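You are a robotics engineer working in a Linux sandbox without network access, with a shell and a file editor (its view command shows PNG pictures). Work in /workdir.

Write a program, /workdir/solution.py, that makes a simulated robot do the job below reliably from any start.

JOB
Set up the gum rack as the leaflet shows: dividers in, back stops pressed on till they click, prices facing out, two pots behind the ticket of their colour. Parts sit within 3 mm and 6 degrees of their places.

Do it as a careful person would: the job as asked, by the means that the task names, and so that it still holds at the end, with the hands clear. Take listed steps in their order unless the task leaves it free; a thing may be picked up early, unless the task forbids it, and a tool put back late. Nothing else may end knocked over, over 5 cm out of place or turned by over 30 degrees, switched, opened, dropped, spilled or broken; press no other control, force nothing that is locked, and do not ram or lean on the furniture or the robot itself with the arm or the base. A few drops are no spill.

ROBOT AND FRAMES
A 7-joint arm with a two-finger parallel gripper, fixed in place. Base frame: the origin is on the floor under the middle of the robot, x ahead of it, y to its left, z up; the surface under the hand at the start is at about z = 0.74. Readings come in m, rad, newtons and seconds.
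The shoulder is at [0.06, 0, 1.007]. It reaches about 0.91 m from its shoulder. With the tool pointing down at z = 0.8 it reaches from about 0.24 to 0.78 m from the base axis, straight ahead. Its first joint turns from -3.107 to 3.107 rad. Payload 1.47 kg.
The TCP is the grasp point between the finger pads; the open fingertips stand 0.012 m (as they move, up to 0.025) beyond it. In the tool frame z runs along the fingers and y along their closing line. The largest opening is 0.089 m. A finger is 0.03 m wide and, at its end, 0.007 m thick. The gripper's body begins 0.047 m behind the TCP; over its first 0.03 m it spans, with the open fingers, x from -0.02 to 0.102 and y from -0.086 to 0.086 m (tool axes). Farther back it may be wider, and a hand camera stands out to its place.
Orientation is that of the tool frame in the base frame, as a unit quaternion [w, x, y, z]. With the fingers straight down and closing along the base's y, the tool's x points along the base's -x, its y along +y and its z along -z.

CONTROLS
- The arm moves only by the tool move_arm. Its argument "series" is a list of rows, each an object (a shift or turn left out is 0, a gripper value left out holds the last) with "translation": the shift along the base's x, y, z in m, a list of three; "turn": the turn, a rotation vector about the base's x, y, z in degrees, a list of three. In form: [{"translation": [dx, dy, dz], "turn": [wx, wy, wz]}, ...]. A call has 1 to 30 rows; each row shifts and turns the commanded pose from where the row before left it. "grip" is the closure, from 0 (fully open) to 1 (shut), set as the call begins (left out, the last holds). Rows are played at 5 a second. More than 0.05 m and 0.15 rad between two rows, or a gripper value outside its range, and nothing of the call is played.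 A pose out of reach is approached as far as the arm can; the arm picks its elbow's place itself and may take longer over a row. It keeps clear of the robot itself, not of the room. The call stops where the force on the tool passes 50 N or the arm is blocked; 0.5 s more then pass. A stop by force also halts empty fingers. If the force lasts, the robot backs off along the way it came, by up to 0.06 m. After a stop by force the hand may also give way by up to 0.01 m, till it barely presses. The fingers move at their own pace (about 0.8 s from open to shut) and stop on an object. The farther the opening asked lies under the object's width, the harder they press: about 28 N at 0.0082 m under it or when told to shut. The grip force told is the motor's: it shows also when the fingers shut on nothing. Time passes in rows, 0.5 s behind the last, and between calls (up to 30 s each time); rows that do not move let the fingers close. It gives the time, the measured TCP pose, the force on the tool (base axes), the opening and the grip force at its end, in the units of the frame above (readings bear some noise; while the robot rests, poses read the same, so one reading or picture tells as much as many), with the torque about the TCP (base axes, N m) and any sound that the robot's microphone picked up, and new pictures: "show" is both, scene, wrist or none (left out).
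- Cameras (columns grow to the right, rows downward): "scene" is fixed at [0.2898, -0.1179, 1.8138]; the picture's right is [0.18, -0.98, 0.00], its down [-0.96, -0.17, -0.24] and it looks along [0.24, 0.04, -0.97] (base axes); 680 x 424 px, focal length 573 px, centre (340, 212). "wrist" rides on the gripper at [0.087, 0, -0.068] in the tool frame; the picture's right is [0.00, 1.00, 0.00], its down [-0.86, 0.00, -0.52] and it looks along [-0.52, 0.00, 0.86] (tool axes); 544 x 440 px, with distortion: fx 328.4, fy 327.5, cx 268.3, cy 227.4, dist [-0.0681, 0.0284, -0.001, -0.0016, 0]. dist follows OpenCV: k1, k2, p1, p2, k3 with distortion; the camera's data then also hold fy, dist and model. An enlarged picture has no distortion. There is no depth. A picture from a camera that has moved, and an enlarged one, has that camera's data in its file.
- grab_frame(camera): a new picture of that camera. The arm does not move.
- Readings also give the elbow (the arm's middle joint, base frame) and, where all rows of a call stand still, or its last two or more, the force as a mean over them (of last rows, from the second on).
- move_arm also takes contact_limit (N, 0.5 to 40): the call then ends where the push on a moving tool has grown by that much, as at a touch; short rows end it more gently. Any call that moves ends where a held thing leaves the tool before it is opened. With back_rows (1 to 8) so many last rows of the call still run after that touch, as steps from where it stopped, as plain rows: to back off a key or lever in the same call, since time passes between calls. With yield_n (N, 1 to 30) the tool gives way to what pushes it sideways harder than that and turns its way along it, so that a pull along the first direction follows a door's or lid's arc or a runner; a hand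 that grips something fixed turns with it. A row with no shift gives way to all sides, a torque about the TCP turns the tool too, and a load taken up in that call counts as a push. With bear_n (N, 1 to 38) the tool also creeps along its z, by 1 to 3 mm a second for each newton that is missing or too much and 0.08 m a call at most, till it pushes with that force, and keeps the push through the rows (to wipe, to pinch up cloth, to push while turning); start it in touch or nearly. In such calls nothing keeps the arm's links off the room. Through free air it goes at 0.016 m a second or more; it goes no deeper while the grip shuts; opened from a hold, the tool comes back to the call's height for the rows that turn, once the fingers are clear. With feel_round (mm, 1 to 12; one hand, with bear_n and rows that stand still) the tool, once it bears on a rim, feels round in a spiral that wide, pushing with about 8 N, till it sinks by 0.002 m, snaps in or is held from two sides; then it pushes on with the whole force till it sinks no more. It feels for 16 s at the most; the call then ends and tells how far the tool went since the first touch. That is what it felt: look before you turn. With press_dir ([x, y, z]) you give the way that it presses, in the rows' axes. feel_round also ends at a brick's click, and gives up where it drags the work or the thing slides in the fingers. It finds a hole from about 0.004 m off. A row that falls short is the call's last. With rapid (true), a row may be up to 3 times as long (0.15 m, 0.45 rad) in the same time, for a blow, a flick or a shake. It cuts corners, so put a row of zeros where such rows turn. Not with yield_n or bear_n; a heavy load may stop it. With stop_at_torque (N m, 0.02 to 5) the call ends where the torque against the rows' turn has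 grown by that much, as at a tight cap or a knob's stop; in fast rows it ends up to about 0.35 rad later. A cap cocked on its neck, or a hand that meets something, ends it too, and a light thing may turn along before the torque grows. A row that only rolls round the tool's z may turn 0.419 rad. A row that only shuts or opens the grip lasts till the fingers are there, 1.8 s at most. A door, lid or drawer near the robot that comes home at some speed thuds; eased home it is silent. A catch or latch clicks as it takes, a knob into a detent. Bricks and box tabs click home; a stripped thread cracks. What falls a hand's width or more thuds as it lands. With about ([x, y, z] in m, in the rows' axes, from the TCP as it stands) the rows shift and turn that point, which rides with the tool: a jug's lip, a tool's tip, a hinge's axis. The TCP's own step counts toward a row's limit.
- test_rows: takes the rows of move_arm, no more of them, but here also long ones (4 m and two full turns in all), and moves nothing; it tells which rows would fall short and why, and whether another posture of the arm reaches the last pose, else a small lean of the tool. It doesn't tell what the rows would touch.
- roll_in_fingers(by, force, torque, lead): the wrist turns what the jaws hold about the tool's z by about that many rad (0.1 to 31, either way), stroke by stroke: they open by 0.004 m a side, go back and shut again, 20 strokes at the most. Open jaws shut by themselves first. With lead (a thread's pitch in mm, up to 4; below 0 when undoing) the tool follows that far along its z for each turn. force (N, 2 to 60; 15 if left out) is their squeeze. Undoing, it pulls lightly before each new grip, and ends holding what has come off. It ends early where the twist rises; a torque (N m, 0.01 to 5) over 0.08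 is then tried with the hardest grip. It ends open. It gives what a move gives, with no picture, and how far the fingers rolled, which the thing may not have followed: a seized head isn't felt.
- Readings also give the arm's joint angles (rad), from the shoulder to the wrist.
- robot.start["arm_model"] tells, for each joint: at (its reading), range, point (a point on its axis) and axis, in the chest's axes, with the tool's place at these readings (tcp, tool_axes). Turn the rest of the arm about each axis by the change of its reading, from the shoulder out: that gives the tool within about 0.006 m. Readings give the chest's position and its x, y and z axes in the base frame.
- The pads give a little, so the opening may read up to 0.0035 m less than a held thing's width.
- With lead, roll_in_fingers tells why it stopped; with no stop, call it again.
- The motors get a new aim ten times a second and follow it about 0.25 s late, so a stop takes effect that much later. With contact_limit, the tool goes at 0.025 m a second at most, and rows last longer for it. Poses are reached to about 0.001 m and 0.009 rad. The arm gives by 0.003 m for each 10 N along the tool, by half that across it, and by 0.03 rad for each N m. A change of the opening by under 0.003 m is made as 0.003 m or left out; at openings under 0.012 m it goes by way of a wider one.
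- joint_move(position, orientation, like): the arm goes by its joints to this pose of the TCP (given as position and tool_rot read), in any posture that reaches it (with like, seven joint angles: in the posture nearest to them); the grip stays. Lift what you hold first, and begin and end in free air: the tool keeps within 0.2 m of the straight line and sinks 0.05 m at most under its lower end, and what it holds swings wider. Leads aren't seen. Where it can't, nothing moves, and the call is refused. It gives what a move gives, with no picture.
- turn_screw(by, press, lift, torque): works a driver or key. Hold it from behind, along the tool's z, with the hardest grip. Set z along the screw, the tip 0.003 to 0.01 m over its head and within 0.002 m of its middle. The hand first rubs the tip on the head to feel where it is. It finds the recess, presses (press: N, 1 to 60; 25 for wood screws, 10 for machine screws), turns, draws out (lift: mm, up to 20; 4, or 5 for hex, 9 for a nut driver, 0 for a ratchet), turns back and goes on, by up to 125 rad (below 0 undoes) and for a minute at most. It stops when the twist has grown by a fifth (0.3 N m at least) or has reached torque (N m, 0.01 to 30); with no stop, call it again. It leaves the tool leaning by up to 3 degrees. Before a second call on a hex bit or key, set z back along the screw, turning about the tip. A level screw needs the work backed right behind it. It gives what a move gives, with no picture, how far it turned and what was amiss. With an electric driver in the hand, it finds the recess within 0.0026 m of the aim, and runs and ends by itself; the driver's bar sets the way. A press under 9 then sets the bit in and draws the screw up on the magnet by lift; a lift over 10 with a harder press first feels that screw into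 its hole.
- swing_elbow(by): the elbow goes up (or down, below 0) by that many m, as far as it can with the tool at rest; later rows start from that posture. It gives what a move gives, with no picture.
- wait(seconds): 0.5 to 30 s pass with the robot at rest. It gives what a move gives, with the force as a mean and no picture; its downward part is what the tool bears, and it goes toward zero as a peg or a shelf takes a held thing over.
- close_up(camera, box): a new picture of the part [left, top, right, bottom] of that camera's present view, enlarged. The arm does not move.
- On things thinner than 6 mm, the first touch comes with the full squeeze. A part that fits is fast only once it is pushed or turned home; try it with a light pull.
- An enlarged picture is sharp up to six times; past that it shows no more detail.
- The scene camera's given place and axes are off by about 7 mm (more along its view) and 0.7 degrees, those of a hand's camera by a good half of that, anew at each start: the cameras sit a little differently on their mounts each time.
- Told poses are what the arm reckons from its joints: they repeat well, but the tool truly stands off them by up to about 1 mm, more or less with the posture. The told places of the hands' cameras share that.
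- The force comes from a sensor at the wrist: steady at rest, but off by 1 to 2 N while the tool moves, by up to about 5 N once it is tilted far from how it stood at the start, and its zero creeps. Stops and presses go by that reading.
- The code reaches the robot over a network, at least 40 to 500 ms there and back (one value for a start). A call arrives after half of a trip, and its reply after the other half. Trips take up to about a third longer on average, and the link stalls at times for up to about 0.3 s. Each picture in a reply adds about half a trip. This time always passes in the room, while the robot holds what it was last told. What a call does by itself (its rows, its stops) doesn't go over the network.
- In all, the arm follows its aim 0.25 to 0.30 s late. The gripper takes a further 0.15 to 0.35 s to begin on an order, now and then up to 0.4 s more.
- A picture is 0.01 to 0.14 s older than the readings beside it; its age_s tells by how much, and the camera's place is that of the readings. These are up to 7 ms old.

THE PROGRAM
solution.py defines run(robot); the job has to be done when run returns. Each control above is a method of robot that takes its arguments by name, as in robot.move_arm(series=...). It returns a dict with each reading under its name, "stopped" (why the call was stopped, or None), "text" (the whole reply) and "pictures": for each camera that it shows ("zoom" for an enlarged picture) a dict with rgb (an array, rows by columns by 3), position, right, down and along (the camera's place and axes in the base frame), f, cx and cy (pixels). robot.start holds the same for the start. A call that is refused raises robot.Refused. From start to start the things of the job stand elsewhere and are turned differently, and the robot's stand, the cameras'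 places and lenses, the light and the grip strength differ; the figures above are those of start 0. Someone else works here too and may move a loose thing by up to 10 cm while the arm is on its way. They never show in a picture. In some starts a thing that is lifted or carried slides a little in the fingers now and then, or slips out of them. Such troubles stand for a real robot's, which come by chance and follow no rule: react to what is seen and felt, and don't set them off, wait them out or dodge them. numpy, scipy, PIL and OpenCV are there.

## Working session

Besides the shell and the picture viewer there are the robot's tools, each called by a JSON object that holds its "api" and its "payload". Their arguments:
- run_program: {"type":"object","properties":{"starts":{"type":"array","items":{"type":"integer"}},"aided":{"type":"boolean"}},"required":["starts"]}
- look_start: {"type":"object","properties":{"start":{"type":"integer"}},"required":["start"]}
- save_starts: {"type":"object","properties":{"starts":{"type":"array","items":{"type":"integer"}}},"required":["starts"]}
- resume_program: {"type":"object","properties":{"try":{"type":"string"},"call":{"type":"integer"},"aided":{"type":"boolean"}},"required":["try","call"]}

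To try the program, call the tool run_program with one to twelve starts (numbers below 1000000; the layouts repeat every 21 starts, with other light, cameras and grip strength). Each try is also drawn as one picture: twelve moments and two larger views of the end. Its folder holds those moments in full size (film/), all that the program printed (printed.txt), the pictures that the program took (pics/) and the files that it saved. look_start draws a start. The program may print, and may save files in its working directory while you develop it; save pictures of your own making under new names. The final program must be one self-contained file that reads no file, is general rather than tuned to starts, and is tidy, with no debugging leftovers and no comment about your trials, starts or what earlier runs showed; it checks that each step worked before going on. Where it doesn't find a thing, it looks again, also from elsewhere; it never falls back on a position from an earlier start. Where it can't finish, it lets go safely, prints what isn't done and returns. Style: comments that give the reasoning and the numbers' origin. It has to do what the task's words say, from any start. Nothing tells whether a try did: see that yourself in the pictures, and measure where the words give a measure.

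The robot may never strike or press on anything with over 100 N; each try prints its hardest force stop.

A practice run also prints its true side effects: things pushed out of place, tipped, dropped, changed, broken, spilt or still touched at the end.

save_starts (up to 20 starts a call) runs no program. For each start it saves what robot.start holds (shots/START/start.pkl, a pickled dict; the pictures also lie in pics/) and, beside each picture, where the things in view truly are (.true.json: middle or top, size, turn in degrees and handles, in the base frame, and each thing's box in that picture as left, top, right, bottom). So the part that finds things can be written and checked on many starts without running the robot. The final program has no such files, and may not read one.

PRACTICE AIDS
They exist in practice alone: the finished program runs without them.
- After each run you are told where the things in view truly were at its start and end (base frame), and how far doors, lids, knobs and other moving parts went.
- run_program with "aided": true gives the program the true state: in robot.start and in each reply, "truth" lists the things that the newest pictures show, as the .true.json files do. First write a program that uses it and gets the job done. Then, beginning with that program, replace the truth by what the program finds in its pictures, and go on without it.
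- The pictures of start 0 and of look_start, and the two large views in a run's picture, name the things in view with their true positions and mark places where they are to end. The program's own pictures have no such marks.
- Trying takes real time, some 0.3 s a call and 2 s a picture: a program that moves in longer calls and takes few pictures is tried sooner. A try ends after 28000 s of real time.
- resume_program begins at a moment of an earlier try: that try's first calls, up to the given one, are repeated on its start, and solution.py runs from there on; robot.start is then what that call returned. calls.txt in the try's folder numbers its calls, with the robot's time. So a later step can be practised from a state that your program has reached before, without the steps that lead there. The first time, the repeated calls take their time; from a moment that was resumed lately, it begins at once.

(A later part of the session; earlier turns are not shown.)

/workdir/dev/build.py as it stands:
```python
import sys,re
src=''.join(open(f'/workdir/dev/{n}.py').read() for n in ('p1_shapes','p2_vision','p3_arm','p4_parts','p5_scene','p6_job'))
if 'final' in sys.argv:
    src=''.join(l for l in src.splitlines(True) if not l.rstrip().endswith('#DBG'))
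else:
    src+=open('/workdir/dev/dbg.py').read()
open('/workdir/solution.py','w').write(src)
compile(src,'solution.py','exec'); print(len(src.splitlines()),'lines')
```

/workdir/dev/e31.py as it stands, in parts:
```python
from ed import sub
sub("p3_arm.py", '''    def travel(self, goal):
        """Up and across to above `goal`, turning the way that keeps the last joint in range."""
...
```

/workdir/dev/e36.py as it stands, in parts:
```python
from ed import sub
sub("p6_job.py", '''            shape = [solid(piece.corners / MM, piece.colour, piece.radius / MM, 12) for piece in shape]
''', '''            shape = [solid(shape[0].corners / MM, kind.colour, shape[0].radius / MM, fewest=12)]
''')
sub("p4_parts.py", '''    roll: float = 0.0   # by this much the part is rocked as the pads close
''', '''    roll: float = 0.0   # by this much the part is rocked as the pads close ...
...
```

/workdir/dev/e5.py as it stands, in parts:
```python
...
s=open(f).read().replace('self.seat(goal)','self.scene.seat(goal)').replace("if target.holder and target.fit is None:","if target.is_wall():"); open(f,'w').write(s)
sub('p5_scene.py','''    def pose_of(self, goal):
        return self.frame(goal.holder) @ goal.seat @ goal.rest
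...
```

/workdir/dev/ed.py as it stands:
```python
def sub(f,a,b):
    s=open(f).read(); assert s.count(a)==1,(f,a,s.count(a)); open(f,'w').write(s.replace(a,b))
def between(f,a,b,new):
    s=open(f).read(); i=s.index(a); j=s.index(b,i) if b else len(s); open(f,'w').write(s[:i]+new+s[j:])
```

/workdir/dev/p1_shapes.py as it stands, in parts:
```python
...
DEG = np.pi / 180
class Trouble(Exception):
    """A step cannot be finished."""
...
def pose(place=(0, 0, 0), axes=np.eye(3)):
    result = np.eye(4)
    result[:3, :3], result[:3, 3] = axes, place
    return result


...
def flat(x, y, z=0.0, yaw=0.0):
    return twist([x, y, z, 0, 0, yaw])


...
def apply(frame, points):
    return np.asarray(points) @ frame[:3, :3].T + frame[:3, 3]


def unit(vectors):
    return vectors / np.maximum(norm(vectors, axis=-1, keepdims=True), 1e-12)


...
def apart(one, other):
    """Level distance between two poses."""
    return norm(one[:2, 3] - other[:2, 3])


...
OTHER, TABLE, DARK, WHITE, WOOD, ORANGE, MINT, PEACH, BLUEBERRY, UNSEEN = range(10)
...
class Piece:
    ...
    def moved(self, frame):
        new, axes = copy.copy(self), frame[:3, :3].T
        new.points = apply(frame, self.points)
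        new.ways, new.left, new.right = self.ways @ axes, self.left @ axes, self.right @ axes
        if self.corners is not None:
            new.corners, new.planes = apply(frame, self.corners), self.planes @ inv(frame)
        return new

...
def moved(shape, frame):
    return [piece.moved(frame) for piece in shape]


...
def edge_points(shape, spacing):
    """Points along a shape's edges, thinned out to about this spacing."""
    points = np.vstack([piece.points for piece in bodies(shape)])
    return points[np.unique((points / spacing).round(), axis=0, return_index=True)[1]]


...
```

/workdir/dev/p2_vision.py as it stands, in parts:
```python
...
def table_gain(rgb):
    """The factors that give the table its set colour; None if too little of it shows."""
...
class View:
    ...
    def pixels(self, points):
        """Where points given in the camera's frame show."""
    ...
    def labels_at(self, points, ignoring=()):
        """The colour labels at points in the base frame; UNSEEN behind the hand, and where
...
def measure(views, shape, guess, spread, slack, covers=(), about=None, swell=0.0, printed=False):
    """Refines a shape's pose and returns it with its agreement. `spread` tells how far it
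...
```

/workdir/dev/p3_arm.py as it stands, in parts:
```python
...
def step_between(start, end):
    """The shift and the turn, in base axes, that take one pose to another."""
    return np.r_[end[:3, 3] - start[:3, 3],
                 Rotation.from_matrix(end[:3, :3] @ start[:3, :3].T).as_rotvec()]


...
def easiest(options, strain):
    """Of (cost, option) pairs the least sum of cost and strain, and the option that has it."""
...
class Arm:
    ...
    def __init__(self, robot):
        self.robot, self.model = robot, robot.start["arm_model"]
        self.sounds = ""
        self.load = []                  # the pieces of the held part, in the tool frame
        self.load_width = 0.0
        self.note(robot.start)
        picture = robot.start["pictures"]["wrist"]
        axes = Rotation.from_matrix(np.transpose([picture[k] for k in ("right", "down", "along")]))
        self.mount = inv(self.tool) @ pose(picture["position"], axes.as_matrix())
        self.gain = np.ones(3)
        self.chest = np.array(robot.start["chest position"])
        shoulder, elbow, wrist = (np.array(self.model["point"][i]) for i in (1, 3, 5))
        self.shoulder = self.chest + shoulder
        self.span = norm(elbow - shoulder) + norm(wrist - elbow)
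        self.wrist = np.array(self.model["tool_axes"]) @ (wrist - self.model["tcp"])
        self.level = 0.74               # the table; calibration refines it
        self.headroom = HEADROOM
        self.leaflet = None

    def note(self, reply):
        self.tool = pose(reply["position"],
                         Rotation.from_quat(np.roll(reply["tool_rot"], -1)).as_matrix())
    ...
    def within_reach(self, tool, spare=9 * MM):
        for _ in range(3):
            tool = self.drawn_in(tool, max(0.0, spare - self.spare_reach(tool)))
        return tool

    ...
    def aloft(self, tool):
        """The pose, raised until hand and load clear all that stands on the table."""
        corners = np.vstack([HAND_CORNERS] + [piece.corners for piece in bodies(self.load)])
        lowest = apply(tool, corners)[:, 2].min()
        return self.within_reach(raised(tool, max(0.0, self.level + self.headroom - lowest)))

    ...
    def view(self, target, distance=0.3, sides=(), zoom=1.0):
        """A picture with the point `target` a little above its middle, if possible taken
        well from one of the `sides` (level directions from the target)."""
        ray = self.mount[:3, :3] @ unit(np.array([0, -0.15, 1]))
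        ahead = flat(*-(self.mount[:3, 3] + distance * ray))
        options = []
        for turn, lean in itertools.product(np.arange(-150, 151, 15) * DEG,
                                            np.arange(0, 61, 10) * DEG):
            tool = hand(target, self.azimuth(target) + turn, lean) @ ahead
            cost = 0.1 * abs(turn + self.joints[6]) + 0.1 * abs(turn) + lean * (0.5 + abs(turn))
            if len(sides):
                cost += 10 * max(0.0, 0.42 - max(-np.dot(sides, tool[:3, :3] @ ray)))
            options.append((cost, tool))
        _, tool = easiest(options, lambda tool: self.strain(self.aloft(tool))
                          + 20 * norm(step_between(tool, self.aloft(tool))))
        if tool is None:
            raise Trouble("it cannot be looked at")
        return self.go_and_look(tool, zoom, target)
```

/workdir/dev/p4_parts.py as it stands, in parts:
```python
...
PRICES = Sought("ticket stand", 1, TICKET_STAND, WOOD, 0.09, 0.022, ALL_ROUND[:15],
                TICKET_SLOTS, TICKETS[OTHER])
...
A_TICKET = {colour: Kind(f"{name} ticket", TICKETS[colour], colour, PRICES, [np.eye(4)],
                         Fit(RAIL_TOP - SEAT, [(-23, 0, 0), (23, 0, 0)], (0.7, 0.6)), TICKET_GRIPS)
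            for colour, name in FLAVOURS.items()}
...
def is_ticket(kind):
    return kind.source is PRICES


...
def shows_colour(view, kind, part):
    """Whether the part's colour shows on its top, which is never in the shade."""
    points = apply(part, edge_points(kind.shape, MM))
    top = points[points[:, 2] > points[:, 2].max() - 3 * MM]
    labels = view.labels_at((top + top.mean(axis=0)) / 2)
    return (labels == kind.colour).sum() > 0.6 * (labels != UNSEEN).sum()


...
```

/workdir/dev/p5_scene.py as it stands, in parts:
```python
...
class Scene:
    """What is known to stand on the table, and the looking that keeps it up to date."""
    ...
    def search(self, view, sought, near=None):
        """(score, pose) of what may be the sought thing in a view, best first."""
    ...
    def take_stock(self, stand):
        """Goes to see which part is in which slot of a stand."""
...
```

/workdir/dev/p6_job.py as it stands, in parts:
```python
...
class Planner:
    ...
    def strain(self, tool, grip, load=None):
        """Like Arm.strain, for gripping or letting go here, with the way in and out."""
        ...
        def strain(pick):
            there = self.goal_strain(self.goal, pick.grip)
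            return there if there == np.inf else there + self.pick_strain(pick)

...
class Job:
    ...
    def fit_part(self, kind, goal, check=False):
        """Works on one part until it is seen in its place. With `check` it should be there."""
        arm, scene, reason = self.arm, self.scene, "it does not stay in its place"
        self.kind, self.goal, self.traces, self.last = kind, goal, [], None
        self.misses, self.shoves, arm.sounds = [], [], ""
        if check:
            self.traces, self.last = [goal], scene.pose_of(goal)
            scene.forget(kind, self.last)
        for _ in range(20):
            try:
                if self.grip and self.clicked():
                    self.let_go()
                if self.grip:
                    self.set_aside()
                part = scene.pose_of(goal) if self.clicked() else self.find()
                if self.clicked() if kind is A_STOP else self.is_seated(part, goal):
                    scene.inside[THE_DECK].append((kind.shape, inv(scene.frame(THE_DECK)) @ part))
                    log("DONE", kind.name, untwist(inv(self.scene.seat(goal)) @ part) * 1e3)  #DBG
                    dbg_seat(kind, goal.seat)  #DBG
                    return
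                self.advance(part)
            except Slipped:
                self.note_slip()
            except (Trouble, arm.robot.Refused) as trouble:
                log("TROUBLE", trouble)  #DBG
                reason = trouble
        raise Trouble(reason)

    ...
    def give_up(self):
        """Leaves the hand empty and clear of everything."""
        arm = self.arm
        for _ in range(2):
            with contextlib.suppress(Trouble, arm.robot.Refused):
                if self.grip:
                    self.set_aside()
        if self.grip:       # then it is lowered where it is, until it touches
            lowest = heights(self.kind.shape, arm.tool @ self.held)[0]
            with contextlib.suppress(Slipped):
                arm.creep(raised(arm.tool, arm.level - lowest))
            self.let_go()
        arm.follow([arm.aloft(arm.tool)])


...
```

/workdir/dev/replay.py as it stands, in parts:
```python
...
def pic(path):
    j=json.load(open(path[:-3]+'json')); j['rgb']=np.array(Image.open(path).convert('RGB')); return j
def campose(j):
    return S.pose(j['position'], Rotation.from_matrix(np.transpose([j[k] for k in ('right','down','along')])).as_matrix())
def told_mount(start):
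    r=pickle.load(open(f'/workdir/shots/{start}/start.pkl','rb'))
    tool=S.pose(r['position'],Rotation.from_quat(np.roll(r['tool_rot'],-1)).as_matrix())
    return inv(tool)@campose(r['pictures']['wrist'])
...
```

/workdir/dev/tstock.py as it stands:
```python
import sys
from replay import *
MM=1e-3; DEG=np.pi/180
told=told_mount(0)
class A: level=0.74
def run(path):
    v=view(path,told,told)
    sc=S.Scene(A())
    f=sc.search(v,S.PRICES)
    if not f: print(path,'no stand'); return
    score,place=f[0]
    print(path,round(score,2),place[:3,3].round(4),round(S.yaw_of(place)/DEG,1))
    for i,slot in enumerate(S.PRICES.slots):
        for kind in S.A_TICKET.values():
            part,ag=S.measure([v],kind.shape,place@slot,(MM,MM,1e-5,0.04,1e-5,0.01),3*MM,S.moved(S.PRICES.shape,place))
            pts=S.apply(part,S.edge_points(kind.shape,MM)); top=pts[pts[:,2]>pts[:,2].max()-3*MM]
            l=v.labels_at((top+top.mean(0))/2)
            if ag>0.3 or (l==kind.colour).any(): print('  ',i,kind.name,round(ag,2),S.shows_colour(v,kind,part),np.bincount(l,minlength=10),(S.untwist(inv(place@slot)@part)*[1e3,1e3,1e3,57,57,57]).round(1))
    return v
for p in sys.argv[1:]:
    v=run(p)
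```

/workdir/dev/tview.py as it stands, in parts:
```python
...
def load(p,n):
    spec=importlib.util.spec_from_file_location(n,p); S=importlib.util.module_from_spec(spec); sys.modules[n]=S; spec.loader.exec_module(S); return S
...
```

View /tmp/m.png

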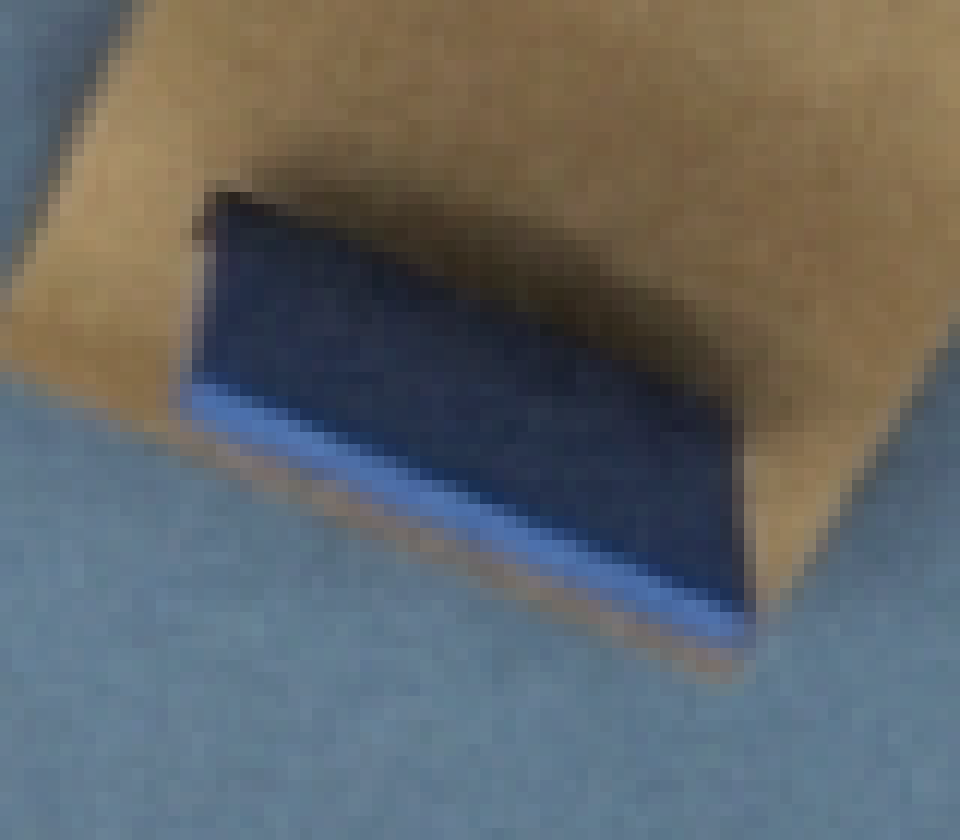

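```bash
cd /workdir/dev && export OMP_NUM_THREADS=1 OPENBLAS_NUM_THREADS=1 && python3 - <<'E'
from ed import sub
sub('p4_parts.py','''    """Whether the part's colour shows on its top, which is never in the shade."""
    points = apply(part, edge_points(kind.shape, MM))
    top = points[points[:, 2] > points[:, 2].max() - 3 * MM]
    labels = view.labels_at((top + top.mean(axis=0)) / 2)
    return (labels == kind.colour).sum() > 0.6 * (labels != UNSEEN).sum()
''','''    """Whether the part's colour shows on its top, which is never in the shade. A ticket's top
    is only some 4 pixels wide, so it is sought up to half that width to either side."""
    points = apply(part, edge_points(kind.shape, MM))
    top = points[points[:, 2] > points[:, 2].max() - 3 * MM]
    shifts = np.outer(range(-2, 3) if is_ticket(kind) else [0], MM * part[:3, 1])
    labels = view.labels_at((top + top.mean(axis=0)) / 2 + shifts[:, None])
    return ((labels == kind.colour).sum(axis=1) > 0.6 * (labels != UNSEEN).sum(axis=1)).any()
''')
sub('p3_arm.py','''        self.leaflet = None

    def note''','''        self.leaflet = None
        self.viewpoints = []            # where the camera has looked from in the present step

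    def note''')
sub('p3_arm.py','''        well from one of the `sides` (level directions from the target)."""''','''        well from one of the `sides` (level directions from the target). Edges that chance to
        line up would mislead again, so a second look is taken from elsewhere."""''')
sub('p3_arm.py','''            options.append((cost, tool))
        _, tool = easiest(options, lambda tool: self.strain(self.aloft(tool))
                          + 20 * norm(step_between(tool, self.aloft(tool))))
        if tool is None:
            raise Trouble("it cannot be looked at")
''','''            cost += sum(apart(tool @ self.mount, other) < 0.03 for other in self.viewpoints)
            options.append((cost, tool))
        _, tool = easiest(options, lambda tool: self.strain(self.aloft(tool))
                          + 20 * norm(step_between(tool, self.aloft(tool))))
        if tool is None:
            raise Trouble("it cannot be looked at")
        self.viewpoints.append(tool @ self.mount)
''')
sub('p6_job.py','''        self.misses, self.shoves, arm.sounds = [], [], ""''','''        self.misses, self.shoves, arm.viewpoints, arm.sounds = [], [], [], ""''')
sub('p5_scene.py','''        for _ in range(2):
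            self.take_stock(kind.source)''','''        for _ in range(3):
            self.take_stock(kind.source)''')
E
python3 build.py; python3 tstock.py ../runs/032_start236/pics/{343,345,363,365}_wrist.png | grep -v cand | grep -v "^   [01]"; grep -n "viewpoints" p*.py
```

```text
2478 lines
../runs/032_start236/pics/343_wrist.png 1.85 [0.4926 0.283  0.7394] 95.4
   2 mint ticket 0.97 False [16 18  0 38  0  0  0  0  0  0] [-0.5 -0.1  0.   1.9 -0.  -0. ]
   2 peach ticket 0.97 False [16 18  0 38  0  0  0  0  0  0] [-0.5 -0.1  0.   1.9 -0.  -0. ]
   2 blueberry ticket 0.97 False [16 18  0 38  0  0  0  0  0  0] [-0.4 -0.1  0.   1.8 -0.  -0. ]
../runs/032_start236/pics/345_wrist.png 1.82 [0.4897 0.2824 0.7392] 95.2
   2 mint ticket 0.97 False [27 11  9 25  0  0  0  0  0  0] [-0.7 -1.  -0.   3.7 -0.   0. ]
   2 peach ticket 0.97 False [27 11  9 25  0  0  0  0  0  0] [-0.7 -1.  -0.   3.7 -0.   0. ]
   2 blueberry ticket 0.97 False [27 11  9 25  0  0  0  0  0  0] [-0.7 -1.  -0.   3.7 -0.   0. ]
../runs/032_start236/pics/363_wrist.png 1.8 [0.4898 0.2827 0.7391] 95.3
   2 mint ticket 0.99 False [28  5  4 35  0  0  0  0  0  0] [-0.6 -1.  -0.   3.7 -0.   0.1]
   2 peach ticket 0.99 False [28  5  4 35  0  0  0  0  0  0] [-0.6 -1.  -0.   3.7 -0.   0.1]
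   2 blueberry ticket 0.99 False [28  5  4 35  0  0  0  0  0  0] [-0.6 -1.  -0.   3.7 -0.   0.1]
../runs/032_start236/pics/365_wrist.png 1.82 [0.4901 0.2825 0.7393] 95.4
   2 mint ticket 0.97 False [24  5  4 39  0  0  0  0  0  0] [-0.8 -0.9 -0.   3.6 -0.   0.1]
   2 peach ticket 0.97 False [24  5  4 39  0  0  0  0  0  0] [-0.8 -0.9 -0.   3.6 -0.   0.1]
   2 blueberry ticket 0.97 False [24  5  4 39  0  0  0  0  0  0] [-0.8 -0.9 -0.   3.6 -0.   0.1]
p3_arm.py:76:        self.viewpoints = []            # where the camera has looked from in the present step
p3_arm.py:308:            cost += sum(apart(tool @ self.mount, other) < 0.03 for other in self.viewpoints)
p3_arm.py:314:        self.viewpoints.append(tool @ self.mount)
p6_job.py:657:        self.misses, self.shoves, arm.viewpoints, arm.sounds = [], [], [], ""
```

```bash
cd /workdir/dev && export OMP_NUM_THREADS=1 OPENBLAS_NUM_THREADS=1 && python3 - <<'E'
from replay import *
told=told_mount(0)
v=view('../runs/032_start236/pics/343_wrist.png',told,told)
hsv = cv2.cvtColor(np.maximum(v.tones ** 2 - 4, 0) / 255, cv2.COLOR_RGB2HSV)
print(v.gain)
for x in (235,250):
  for y in range(222,252): print(x,y,v.rgb[y,x].astype(int),hsv[y,x].round(2),v.labels[y,x]) if y-(x-235)//3<243 and y-(x-235)//3>224 else 0
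for y in range(208,252,1): print(''.join('.tdwoOMPB?'[l] for l in v.labels[y,215:275]))
E
```

```text
[0.98039216 1.02362205 1.08108108]
235 225 [43 51 74] [222.04   0.5    0.31] 1
235 226 [33 45 68] [220.84   0.53   0.3 ] 1
235 227 [39 52 74] [219.88   0.52   0.3 ] 1
235 228 [41 54 76] [219.51   0.51   0.31] 1
235 229 [40 52 77] [219.97   0.55   0.32] 8
235 230 [34 49 78] [219.62   0.61   0.34] 8
235 231 [32 55 89] [218.46   0.65   0.39] 8
235 232 [ 47  73 120] [218.67   0.64   0.51] 8
235 233 [ 70 103 158] [218.45   0.6    0.64] 8
235 234 [ 77 112 167] [218.5    0.56   0.68] 8
235 235 [ 83 106 153] [220.15   0.48   0.63] 1
235 236 [100 104 129] [224.12   0.31   0.55] 1
235 237 [116 108 111] [2.348e+02 1.200e-01 4.800e-01] 3
235 238 [112 105 101] [2.3346e+02 6.0000e-02 4.5000e-01] 0
235 239 [102 105 110] [2.1486e+02 1.6000e-01 4.7000e-01] 3
235 240 [ 96 109 124] [212.39   0.28   0.52] 1
235 241 [ 94 113 129] [210.94   0.33   0.54] 1
235 242 [ 90 110 127] [210.27   0.36   0.55] 1
250 230 [38 50 70] [218.84   0.5    0.3 ] 1
250 231 [37 48 70] [218.99   0.52   0.3 ] 1
250 232 [38 51 71] [218.58   0.52   0.3 ] 1
250 233 [40 51 75] [220.14   0.52   0.31] 1
250 234 [39 51 77] [220.76   0.53   0.32] 8
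250 235 [36 47 73] [221.29   0.55   0.32] 8
250 236 [38 50 76] [220.51   0.57   0.32] 8
250 237 [34 54 81] [218.08   0.62   0.36] 8
250 238 [35 60 99] [218.01   0.66   0.44] 8
250 239 [ 59  90 144] [218.57   0.63   0.58] 8
250 240 [ 74 111 170] [218.32   0.6    0.68] 8
250 241 [ 81 113 167] [218.49   0.54   0.68] 8
250 242 [ 88 107 142] [219.53   0.42   0.61] 1
250 243 [111 111 122] [2.2298e+02 2.1000e-01 5.2000e-01] 0
250 244 [116 109 103] [2.2493e+02 6.0000e-02 4.6000e-01] 3
250 245 [105 106 103] [2.0819e+02 1.0000e-01 4.5000e-01] 3
250 246 [ 99 109 118] [209.42   0.24   0.49] 0
250 247 [ 90 111 128] [209.85   0.34   0.54] 1
oooooooooooooooooooooooooooooooooooooooooooooooooooooooooooo
oooooooooooooooooooooooooooooooooooooooooooooooooooooooooooo
oooooooooooooooooooooooooooooooooooooooooooooooooooooooooooo
ooooooooodddoooooooooooooooooooooooooooooooooooooooooooooooo
oooooooddddddddooooooooooooooooooooooooooooooooooooooooooooo
ooooooodd...ddddddoooooooooooooooooooooooooooooooooooooooooo
ooooooodd.ttt..dddddoooooooooooooooooooooooooooooooooooooooo
oooooo.dd.ttttt...ddddoooooooooooooooooooooooooooooooooooooo
oooooowd..ttttttttt.dddddooooooooooooooooooooooooooooooooooo
oooooowd..tttttttttt...ddddooooooooooooooooooooooooooooooooo
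oooooowd..ttttttttttt....ddddooooooooooooooooooooooooooooooo
oooooo.dtttttttttttttttt...dddddoooooooooooooooooooooooooooo
ooooowd.ttttttttttttttttt....dddddoooooooooooooooooooooooooo
ooooowd.ttttttttttttttttt...t...ddddoooooooooooooooooooooooo
ooooowd.ttttttttttttttttttttttt....dddoooooooooooooooooooooo
ooooo.dttBttttttttttttttttttttttt...dddddooooooooooooooooooo
ooooodttBBttttttttttttttttttttttttt....ddddooooooooooooooooo
oooow.tBBBBBBttttttttttttttttttttttt..t..ddddooooooooooooooo
oooo.ttBBBBBBBBBBBBBttttttttttttttttttttt..dddddoooooooooooo
oooo.ttBBBBBBBBBBBBttttttttttttttttttttttt...dddddoooooooooo
oooowttBBBBBBBBBBBBttttttttttttttttttttttt.t....dddooooooooo
oooo.tttBBBBBBBBBBBBBBBBBttttttttttttttttttttt...dddoooooooo
.wwwwwttttBBBBBBBBBBBBBBBttBBBttBttttttttt......t.ddoooooooo
.w..wwwwttttBBBBBBBBBBBBBBBBBBBBBtttttttttt...ttttddoooooooo
tttwww.wwwtttttBBBBBBBBBBBBBBBBttttttttttttt.tttttddoooooooo
ttttt.wwwwww.ttttBBBBBBBBBBBBBBtttttttttttttttttttddoooooooo
ttttttttwwwwwwwtttttBBBBBBBBBBBBtttBtttttttttttttttdwooooooo
tttttttttt.wwwwww.tttBBBBBBBBBBBBBBBBBtttttttttttttd.ooooooo
tttttttttttt.wwwwww.tttBBBBBBBBBBBBBBBBBBttttttttt.d.ooooooo
ttttttttttttttt.ww.ww.ttttBBBBBBBBBBBBBBBBBttttttttd.oooooow
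tttttttttttttttttw...ww.ttttBBBBBBBBBBBBBBBBBtttBttd.ooooow.
ttttttttttttttttttt.wwwwww.ttttBBBBBBBBBBBBBBBBBBttddooooow.
ttttttttttttttttttttttwwwwwwtttttBBBBBBBBBBBBBBBBBtddoooow..
tttttttttttttttttttttttt.wwwwwwttttBBBBBBBBBBBBBBBt.dooowwwt
ttttttttttttttttttttttttttt.wwwwwtttttBBBBBBBBBBBBttdwoowwtt
ttttttttttttttttttttttttttttt.wwwww.ttttBBBBBBBBBBBtdwwww.tt
ttttttttttttttttttttttttttttttt.wwwwwwttttBBBBBBBBBtd.ww.ttt
ttttttttttttttttttttttttttttttttt.ww..wwttttBBBBBBBttww.tttt
ttttttttttttttttttttttttttttttttttt.wwwwww.ttttBBBBttt.ttttt
tttttttttttttttttttttttttttttttttttttt.wwwwwwttttttttttttttt
tttttttttttttttttttttttttttttttttttttttttwwwwwwttttttttttttt
ttttttttttttttttttttttttttttttttttttttttttt.wwwwww.ttttttttt
ttttttttttttttttttttttttttttttttttttttttttttttwwwww.tttttttt
ttttttttttttttttttttttttttttttttttttttttttttttt.wwwttttttttt
```

```bash
cd /workdir/dev && export OMP_NUM_THREADS=1 OPENBLAS_NUM_THREADS=1 && python3 - <<'E'
from ed import sub
sub('p4_parts.py','''    is only some 4 pixels wide, so it is sought up to half that width to either side."""''','''    is only some 4 pixels wide and blurs at its rims, so it is sought that far to either side."""''')
sub('p4_parts.py','''range(-2, 3) if is_ticket''','''range(-4, 5) if is_ticket''')
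sub('p4_parts.py','''    return ((labels == kind.colour).sum(axis=1) > 0.6 * (labels != UNSEEN).sum(axis=1)).any()''','''    return (labels == kind.colour).any(axis=0).sum() > 0.6 * (labels != UNSEEN).all(axis=0).sum()''')
E
python3 build.py final; nproc; cat > tstock2.py <<'E'
import sys
from replay import *
from multiprocessing import Pool
MM=1e-3; DEG=np.pi/180
told=told_mount(0)
class A: level=0.74
def run(d):
    out=[]
    for path in sorted(glob.glob(d+'/pics/*_wrist.png')):
        j=json.load(open(path[:-3]+'json'))
        try: c=campose(j)
        except Exception: continue
        t=S.apply(c,0.3*S.unit(np.array([0,-0.15,1])))
        if abs(t[2]-0.762)>0.007: continue
        j=pic(path)
        if S.table_gain(j['rgb']) is None: continue
        v=view(path,told,told)
        if (v.labels[150:205,240:300]==S.WOOD).mean()<0.4: continue
        ring=v.labels_at(t+0.075*np.c_[np.cos(S.ALL_ROUND),np.sin(S.ALL_ROUND),0*S.ALL_ROUND])
        if (ring==S.WOOD).mean()>0.35: continue
        f=S.Scene(A()).search(v,S.PRICES,S.flat(*t[:2],0.74))
        if not f or f[0][0]<1.3 or S.apart(f[0][1],S.pose(t))>0.02: continue
        place=f[0][1]; row=[]
        hsv = cv2.cvtColor(np.maximum(v.tones ** 2 - 4, 0) / 255, cv2.COLOR_RGB2HSV)
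        for i,slot in enumerate(S.PRICES.slots):
            kind=S.A_TICKET[S.MINT]
            part,ag=S.measure([v],kind.shape,place@slot,(MM,MM,1e-5,0.04,1e-5,0.01),3*MM,S.moved(S.PRICES.shape,place))
            pts=S.apply(part,S.edge_points(kind.shape,MM)); top=pts[pts[:,2]>pts[:,2].max()-3*MM]
            P=(top+top.mean(0))/2+np.outer(range(-4,5),MM*part[:3,1])[:,None]
            l=v.labels_at(P); s=''
            for col,n in ((S.MINT,'M'),(S.PEACH,'P'),(S.BLUEBERRY,'B')):
                if (l==col).any():
                    s+=f'{n}{(l[4]==col).mean():.2f}/{(l==col).any(axis=0).mean():.2f}'
                    if n=='B':
                        px=v.pixels(S.apply(inv(v.camera),P)).round().astype(int)
                        s+=f' sat{np.median(hsv[px[...,1],px[...,0],1].max(axis=0)):.2f}'
            row.append(f'{ag:.2f} {s}'.ljust(24))
        out.append(d.split('/')[-1].ljust(13)+path[-13:-10]+' '+'|'.join(row))
        if len(out)>=3: break
    return out
with Pool(int(sys.argv[1])) as p:
    for o in p.imap(run,sys.argv[2:]):
        for l in o: print(l,flush=True)
E
timeout 560 python3 tstock2.py 4 ../runs/032_* ../runs/030_* ../runs/028_* ../runs/025_* > o.txt; wc -l o.txt; cat o.txt | cut -c1-95 | head -90
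```

```text
2297 lines
1
76 o.txt
032_start229 312 0.79 P1.00/1.00         |1.00 M1.00/1.00         |1.00 B0.96/1.00 sat0.60 
032_start229 396 0.61                    |0.61                    |0.96 B0.86/1.00 sat0.59 
032_start231 362 0.76 P1.00/1.00         |0.97 M1.00/1.00         |0.99 B1.00/1.00 sat0.68 
032_start231 407 0.66 P0.31/1.00         |0.16                    |0.80 B0.00/0.49 sat0.51 
032_start231 409 0.32 P0.00/1.00         |0.34                    |0.55 B0.00/0.90 sat0.57 
032_start232 316 0.86 P1.00/1.00         |0.84 M1.00/1.00         |0.76 B1.00/1.00 sat0.67 
032_start232 356 0.76 P1.00/1.00         |0.39                    |0.78 B1.00/1.00 sat0.67 
032_start232 398 0.13                    |0.11                    |0.51 B0.00/1.00 sat0.62 
032_start233 298 0.87 P1.00/1.00         |0.97 M1.00/1.00         |0.93 B1.00/1.00 sat0.62 
032_start233 338 0.91 P1.00/1.00         |0.32                    |0.99 B1.00/1.00 sat0.69 
032_start233 378 0.14                    |0.34                    |0.89 B1.00/1.00 sat0.66 
032_start234 297 0.96 P1.00/1.00         |0.89 M1.00/1.00         |0.96 B0.97/1.00 sat0.65 
032_start234 338 0.66 P0.00/0.92         |0.17                    |0.78 B1.00/1.00 sat0.67 
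032_start234 340 0.86 P0.00/1.00         |0.18                    |0.80 B1.00/1.00 sat0.68 
032_start235 449 0.82 P0.18/1.00         |0.78                    |0.63 B0.49/1.00 sat0.61 
032_start235 492 0.08                    |0.30                    |0.61 B1.00/1.00 sat0.67 
032_start236 271 0.89 P1.00/1.00         |1.00 M1.00/1.00         |0.74 B1.00/1.00 sat0.67 
032_start236 307 0.74 P1.00/1.00         |0.43                    |0.76 B1.00/1.00 sat0.69 
032_start236 343 0.36                    |0.42                    |0.97 B0.00/1.00 sat0.61 
032_start237 283 0.78 P1.00/1.00         |0.96 M1.00/1.00         |0.79 B1.00/1.00 sat0.66 
032_start237 325 0.95 P1.00/1.00         |0.08                    |1.00 B1.00/1.00 sat0.67 
032_start237 364 0.82                    |0.16                    |1.00 B0.82/1.00 sat0.61 
032_start238 280 0.34 P0.00/1.00         |0.58 M0.22/1.00         |0.55 B0.00/1.00 sat0.63 
032_start238 329 0.91 P1.00/1.00         |0.01                    |0.55 B0.00/1.00 sat0.64 
032_start238 372 0.07                    |0.04                    |0.99 B1.00/1.00 sat0.68 
032_start239 286 0.96 P1.00/1.00         |0.96 M1.00/1.00         |0.99 B0.81/1.00 sat0.64 
032_start239 329 0.88 P1.00/1.00         |0.13                    |0.92 B1.00/1.00 sat0.64 
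032_start239 371 0.64                    |0.21                    |0.66                    
032_start240 337 0.96 P1.00/1.00         |1.00 M1.00/1.00         |1.00 B0.88/1.00 sat0.64 
032_start240 381 1.00 P1.00/1.00         |0.26                    |1.00 B0.89/1.00 sat0.65 
032_start240 419 0.46                    |0.05                    |0.83 B1.00/1.00 sat0.65 
032_start241 307 0.99 P1.00/1.00         |0.82 M1.00/1.00         |0.92 B0.99/1.00 sat0.60 
032_start241 343 1.00 P1.00/1.00         |0.26                    |1.00 B0.96/1.00 sat0.66 
032_start241 385 0.82                    |0.26                    |0.82 B1.00/1.00 sat0.67 
030_start19  294 0.87 P1.00/1.00         |0.82 M1.00/1.00         |0.75 B0.99/1.00 sat0.65 
030_start19  334 0.97 P1.00/1.00         |0.62                    |0.95 B0.01/0.03 sat0.52 
030_start19  384 0.09                    |0.05                    |0.97 B1.00/1.00 sat0.67 
030_start214 281 0.93 P1.00/1.00         |1.00 M1.00/1.00         |0.88 B1.00/1.00 sat0.65 
030_start214 339 0.97 P1.00/1.00         |0.62                    |0.89 B0.71/1.00 sat0.57 
030_start214 377 0.17                    |0.80                    |1.00 B0.79/1.00 sat0.59 
030_start215 321 0.78 P1.00/1.00         |1.00 M1.00/1.00         |0.76 B1.00/1.00 sat0.67 
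030_start215 363 0.75 P1.00/1.00         |0.34                    |0.75 B1.00/1.00 sat0.68 
030_start215 466 0.66                    |0.18                    |1.00 B0.96/1.00 sat0.63 
030_start216 313 0.78 P1.00/1.00         |1.00 M1.00/1.00         |0.75 B1.00/1.00 sat0.67 
030_start216 357 0.84 P1.00/1.00         |0.12                    |1.00 B0.76/1.00 sat0.60 
030_start216 396 0.27                    |0.04                    |1.00 B1.00/1.00 sat0.67 
030_start222 325 0.86 P1.00/1.00         |0.93 M1.00/1.00         |0.88 B1.00/1.00 sat0.65 
030_start222 371 0.82 P1.00/1.00         |0.34                    |0.87 B1.00/1.00 sat0.66 
030_start222 411 0.13                    |0.30                    |0.78 B1.00/1.00 sat0.67 
028_start16  281 0.96 P1.00/1.00         |0.97 M1.00/1.00         |1.00 B0.79/1.00 sat0.63 
028_start16  323 0.96 P1.00/1.00         |0.25                    |1.00 B0.83/1.00 sat0.63 
028_start16  370 0.79                    |0.25                    |1.00 B0.78/1.00 sat0.63 
028_start17  300 0.87 P1.00/1.00         |1.00 M1.00/1.00         |1.00 B1.00/1.00 sat0.61 
028_start17  342 0.96 P1.00/1.00         |0.17                    |1.00 B0.92/1.00 sat0.62 
028_start17  385 0.72                    |0.21                    |1.00 B0.89/1.00 sat0.63 
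028_start18  296 0.82 P1.00/1.00         |1.00 M1.00/1.00         |1.00 B1.00/1.00 sat0.68 
028_start18  335 0.82 P1.00/1.00         |0.41                    |1.00 B1.00/1.00 sat0.70 
028_start18  380 0.49                    |0.62                    |0.99 B0.50/0.97 sat0.54 
028_start19  325 0.86 P1.00/1.00         |1.00 M1.00/1.00         |0.87 B0.96/1.00 sat0.64 
028_start19  367 0.93 P1.00/1.00         |0.34                    |0.82 B1.00/1.00 sat0.67 
028_start19  369 0.91 P1.00/1.00         |0.38                    |0.83 B1.00/1.00 sat0.67 
028_start20  311 0.96 P1.00/1.00         |1.00 M1.00/1.00         |0.99 B0.83/1.00 sat0.65 
028_start20  350 0.97 P1.00/1.00         |0.14                    |1.00 B1.00/1.00 sat0.63 
028_start20  392 0.47                    |0.16                    |1.00 B1.00/1.00 sat0.62 
025_start11  347 0.96 P1.00/1.00         |0.99 M1.00/1.00         |1.00 B0.86/1.00 sat0.63 
025_start11  392 1.00 P1.00/1.00         |0.24                    |1.00 B0.75/1.00 sat0.63 
025_start11  433 0.75                    |0.21                    |1.00 B0.75/1.00 sat0.63 
025_start12  337 0.95 P1.00/1.00         |1.00 M1.00/1.00         |1.00 B1.00/1.00 sat0.66 
025_start12  383 1.00 P1.00/1.00         |0.62                    |1.00 B0.93/1.00 sat0.58 
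025_start12  421 0.67                    |0.17                    |0.78 B1.00/1.00 sat0.65 
025_start14  282 0.92 P1.00/1.00         |0.96 M1.00/1.00         |1.00 B0.94/1.00 sat0.61 
025_start14  325 0.79 P1.00/1.00         |0.37                    |0.75 B1.00/1.00 sat0.67 
025_start14  381 0.05                    |0.04                    |0.96 B1.00/1.00 sat0.66 
025_start15  288 1.00 P1.00/1.00         |1.00 M1.00/1.00         |1.00 B0.53/1.00 sat0.64 
025_start15  328 0.95 P1.00/1.00         |0.62                    |0.74 B0.12/1.00 sat0.60 
025_start15  369 0.58                    |0.58                    |0.78 B0.15/1.00 sat0.60 
```

```bash
cd /workdir/dev && python3 build.py && mkdir -p old/v033 && cp p*.py dbg.py old/v033/ && grep -n "^DROPS\|^ONLY\|^FAKE" dbg.py
```

```text
2478 lines
3:DROPS = {}  # {"divider": (0, 0.8), "ticket": (0, 0.8), "stop": (0, 0.6), "pot": (0, 0.4)}
4:DROPSEED = 0
5:FAKE = False
7:ONLY = {}
```

{"api": "run_program", "payload": {"starts": [236,240,231], "aided": false}}

```text
start 236: the program ran to its end; ended at 984 s after 560 calls; force stops 0; side effects: none; picture: runs/033_start236/film.png
truly, at the start (base frame, m): lane deck middle [0.532, -0.104, 0.752], turned -1.0 degrees; lane divider middle [0.641, 0.166, 0.772], turned -89.0 degrees; lane divider middle [0.642, 0.132, 0.772], turned -89.0 degrees; lane divider middle [0.642, 0.098, 0.772], turned -89.0 degrees; lane divider middle [0.642, 0.064, 0.772], turned -89.0 degrees; mint price ticket middle [0.503, 0.283, 0.774], turned -87.0 degrees; mint gum pot middle [0.665, -0.468, 0.78], turned -8.0 degrees; mint gum pot middle [0.45, -0.265, 0.78], turned -14.0 degrees; peach price ticket middle [0.551, 0.285, 0.774], turned -87.0 degrees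; peach gum pot middle [0.699, -0.199, 0.78], turned 25.0 degrees; peach gum pot middle [0.408, -0.449, 0.78], turned -158.0 degrees; blueberry price ticket middle [0.456, 0.28, 0.774], turned -87.0 degrees; blueberry gum pot middle [0.615, -0.36, 0.78], turned 51.0 degrees; blueberry gum pot middle [0.558, -0.273, 0.78], turned -129.0 degrees; back stop middle [0.466, 0.389, 0.771], turned -63.0 degrees; back stop middle [0.744, 0.258, 0.771], turned -125.0 degrees
truly, at the end (base frame, m): lane deck middle [0.532, -0.104, 0.752], turned -1.0 degrees; lane divider middle [0.625, -0.102, 0.773], turned -1.0 degrees; lane divider middle [0.563, -0.101, 0.773], turned 0.0 degrees; lane divider middle [0.501, -0.101, 0.773], turned -1.0 degrees; lane divider middle [0.438, -0.1, 0.773], turned -1.0 degrees; mint price ticket middle [0.469, -0.191, 0.775], turned -1.0 degrees; mint gum pot middle [0.469, -0.148, 0.792], turned 126.0 degrees; mint gum pot middle [0.471, -0.097, 0.792], turned 105.0 degrees; peach price ticket middle [0.531, -0.191, 0.775], turned -1.0 degrees; peach gum pot middle [0.531, -0.15, 0.792], turned -48.0 degrees; peach gum pot middle [0.532, -0.098, 0.791], turned 156.0 degrees; blueberry price ticket middle [0.594, -0.192, 0.775], turned -1.0 degrees; blueberry gum pot middle [0.594, -0.151, 0.792], turned -10.0 degrees; blueberry gum pot middle [0.593, -0.098, 0.792], turned 170.0 degrees; back stop middle [0.47, -0.05, 0.782], turned -1.0 degrees; back stop middle [0.594, -0.051, 0.782], turned 0.0 degrees
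The rack is set up.

start 240: the program ran to its end; ended at 1178 s after 647 calls; force stops 0; side effects: none; picture: runs/033_start240/film.png
truly, at the start (base frame, m): lane deck middle [0.636, 0.058, 0.752], turned 4.0 degrees; lane divider middle [0.446, 0.321, 0.772], turned -79.0 degrees; lane divider middle [0.453, 0.288, 0.772], turned -79.0 degrees; lane divider middle [0.459, 0.255, 0.772], turned -79.0 degrees; lane divider middle [0.466, 0.221, 0.772], turned -79.0 degrees; mint price ticket middle [0.655, 0.304, 0.774], turned -85.0 degrees; mint gum pot middle [0.623, -0.34, 0.78], turned -21.0 degrees; mint gum pot middle [0.41, -0.078, 0.78], turned -152.0 degrees; peach price ticket middle [0.702, 0.308, 0.774], turned -85.0 degrees; peach gum pot middle [0.683, -0.115, 0.78], turned 16.0 degrees; peach gum pot middle [0.511, -0.319, 0.78], turned -11.0 degrees; blueberry price ticket middle [0.607, 0.299, 0.774], turned -85.0 degrees; blueberry gum pot middle [0.733, -0.238, 0.78], turned 50.0 degrees; blueberry gum pot middle [0.533, -0.229, 0.78], turned 13.0 degrees; back stop middle [0.632, 0.431, 0.771], turned -125.0 degrees; back stop middle [0.736, 0.417, 0.771], turned -128.0 degrees
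truly, at the end (base frame, m): lane deck middle [0.635, 0.057, 0.752], turned 4.0 degrees; lane divider middle [0.726, 0.066, 0.773], turned -176.0 degrees; lane divider middle [0.666, 0.062, 0.773], turned 4.0 degrees; lane divider middle [0.603, 0.057, 0.773], turned 4.0 degrees; lane divider middle [0.542, 0.053, 0.773], turned 4.0 degrees; mint price ticket middle [0.579, -0.035, 0.775], turned 5.0 degrees; mint gum pot middle [0.577, 0.008, 0.792], turned 103.0 degrees; mint gum pot middle [0.573, 0.059, 0.792], turned -41.0 degrees; peach price ticket middle [0.641, -0.029, 0.775], turned 4.0 degrees; peach gum pot middle [0.639, 0.012, 0.792], turned 125.0 degrees; peach gum pot middle [0.634, 0.063, 0.792], turned 115.0 degrees; blueberry price ticket middle [0.702, -0.025, 0.775], turned 4.0 degrees; blueberry gum pot middle [0.699, 0.016, 0.792], turned -21.0 degrees; blueberry gum pot middle [0.696, 0.067, 0.792], turned -43.0 degrees; back stop middle [0.631, 0.11, 0.782], turned 5.0 degrees; back stop middle [0.693, 0.115, 0.782], turned 5.0 degrees
slip divider [0.472 0.237 0.846] 
slip back stop [0.518 0.404 0.846] 
The rack is set up.

start 231: the program ran to its end; ended at 903 s after 550 calls; force stops 0; side effects: none; picture: runs/033_start231/film.png
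truly, at the start (base frame, m): lane deck middle [0.49, -0.055, 0.752], turned -19.0 degrees; lane divider middle [0.587, 0.215, 0.772], turned -92.0 degrees; lane divider middle [0.586, 0.181, 0.772], turned -92.0 degrees; lane divider middle [0.585, 0.147, 0.772], turned -92.0 degrees; lane divider middle [0.584, 0.113, 0.772], turned -92.0 degrees; mint price ticket middle [0.606, 0.306, 0.774], turned -89.0 degrees; mint gum pot middle [0.728, -0.412, 0.78], turned -10.0 degrees; mint gum pot middle [0.51, -0.244, 0.78], turned -36.0 degrees; peach price ticket middle [0.654, 0.307, 0.774], turned -89.0 degrees; peach gum pot middle [0.626, -0.261, 0.78], turned 33.0 degrees; peach gum pot middle [0.439, -0.328, 0.78], turned -16.0 degrees; blueberry price ticket middle [0.558, 0.304, 0.774], turned -89.0 degrees; blueberry gum pot middle [0.555, -0.418, 0.78], turned 72.0 degrees; blueberry gum pot middle [0.521, -0.328, 0.78], turned 21.0 degrees; back stop middle [0.393, 0.305, 0.771], turned -84.0 degrees; back stop middle [0.758, 0.281, 0.771], turned -111.0 degrees
truly, at the end (base frame, m): lane deck middle [0.49, -0.055, 0.752], turned -19.0 degrees; lane divider middle [0.579, -0.084, 0.773], turned -19.0 degrees; lane divider middle [0.519, -0.063, 0.773], turned -19.0 degrees; lane divider middle [0.462, -0.042, 0.773], turned -19.0 degrees; lane divider middle [0.404, -0.022, 0.773], turned -19.0 degrees; mint price ticket middle [0.403, -0.118, 0.775], turned -19.0 degrees; mint gum pot middle [0.417, -0.078, 0.792], turned -89.0 degrees; mint gum pot middle [0.434, -0.03, 0.792], turned -115.0 degrees; peach price ticket middle [0.462, -0.138, 0.775], turned -19.0 degrees; peach gum pot middle [0.475, -0.099, 0.792], turned -46.0 degrees; peach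 gum pot middle [0.493, -0.05, 0.792], turned -80.0 degrees; blueberry price ticket middle [0.521, -0.157, 0.775], turned -19.0 degrees; blueberry gum pot middle [0.534, -0.119, 0.792], turned 7.0 degrees; blueberry gum pot middle [0.552, -0.069, 0.792], turned 122.0 degrees; back stop middle [0.449, 0.015, 0.782], turned -19.0 degrees; back stop middle [0.566, -0.026, 0.782], turned -19.0 degrees
The rack is set up.
```

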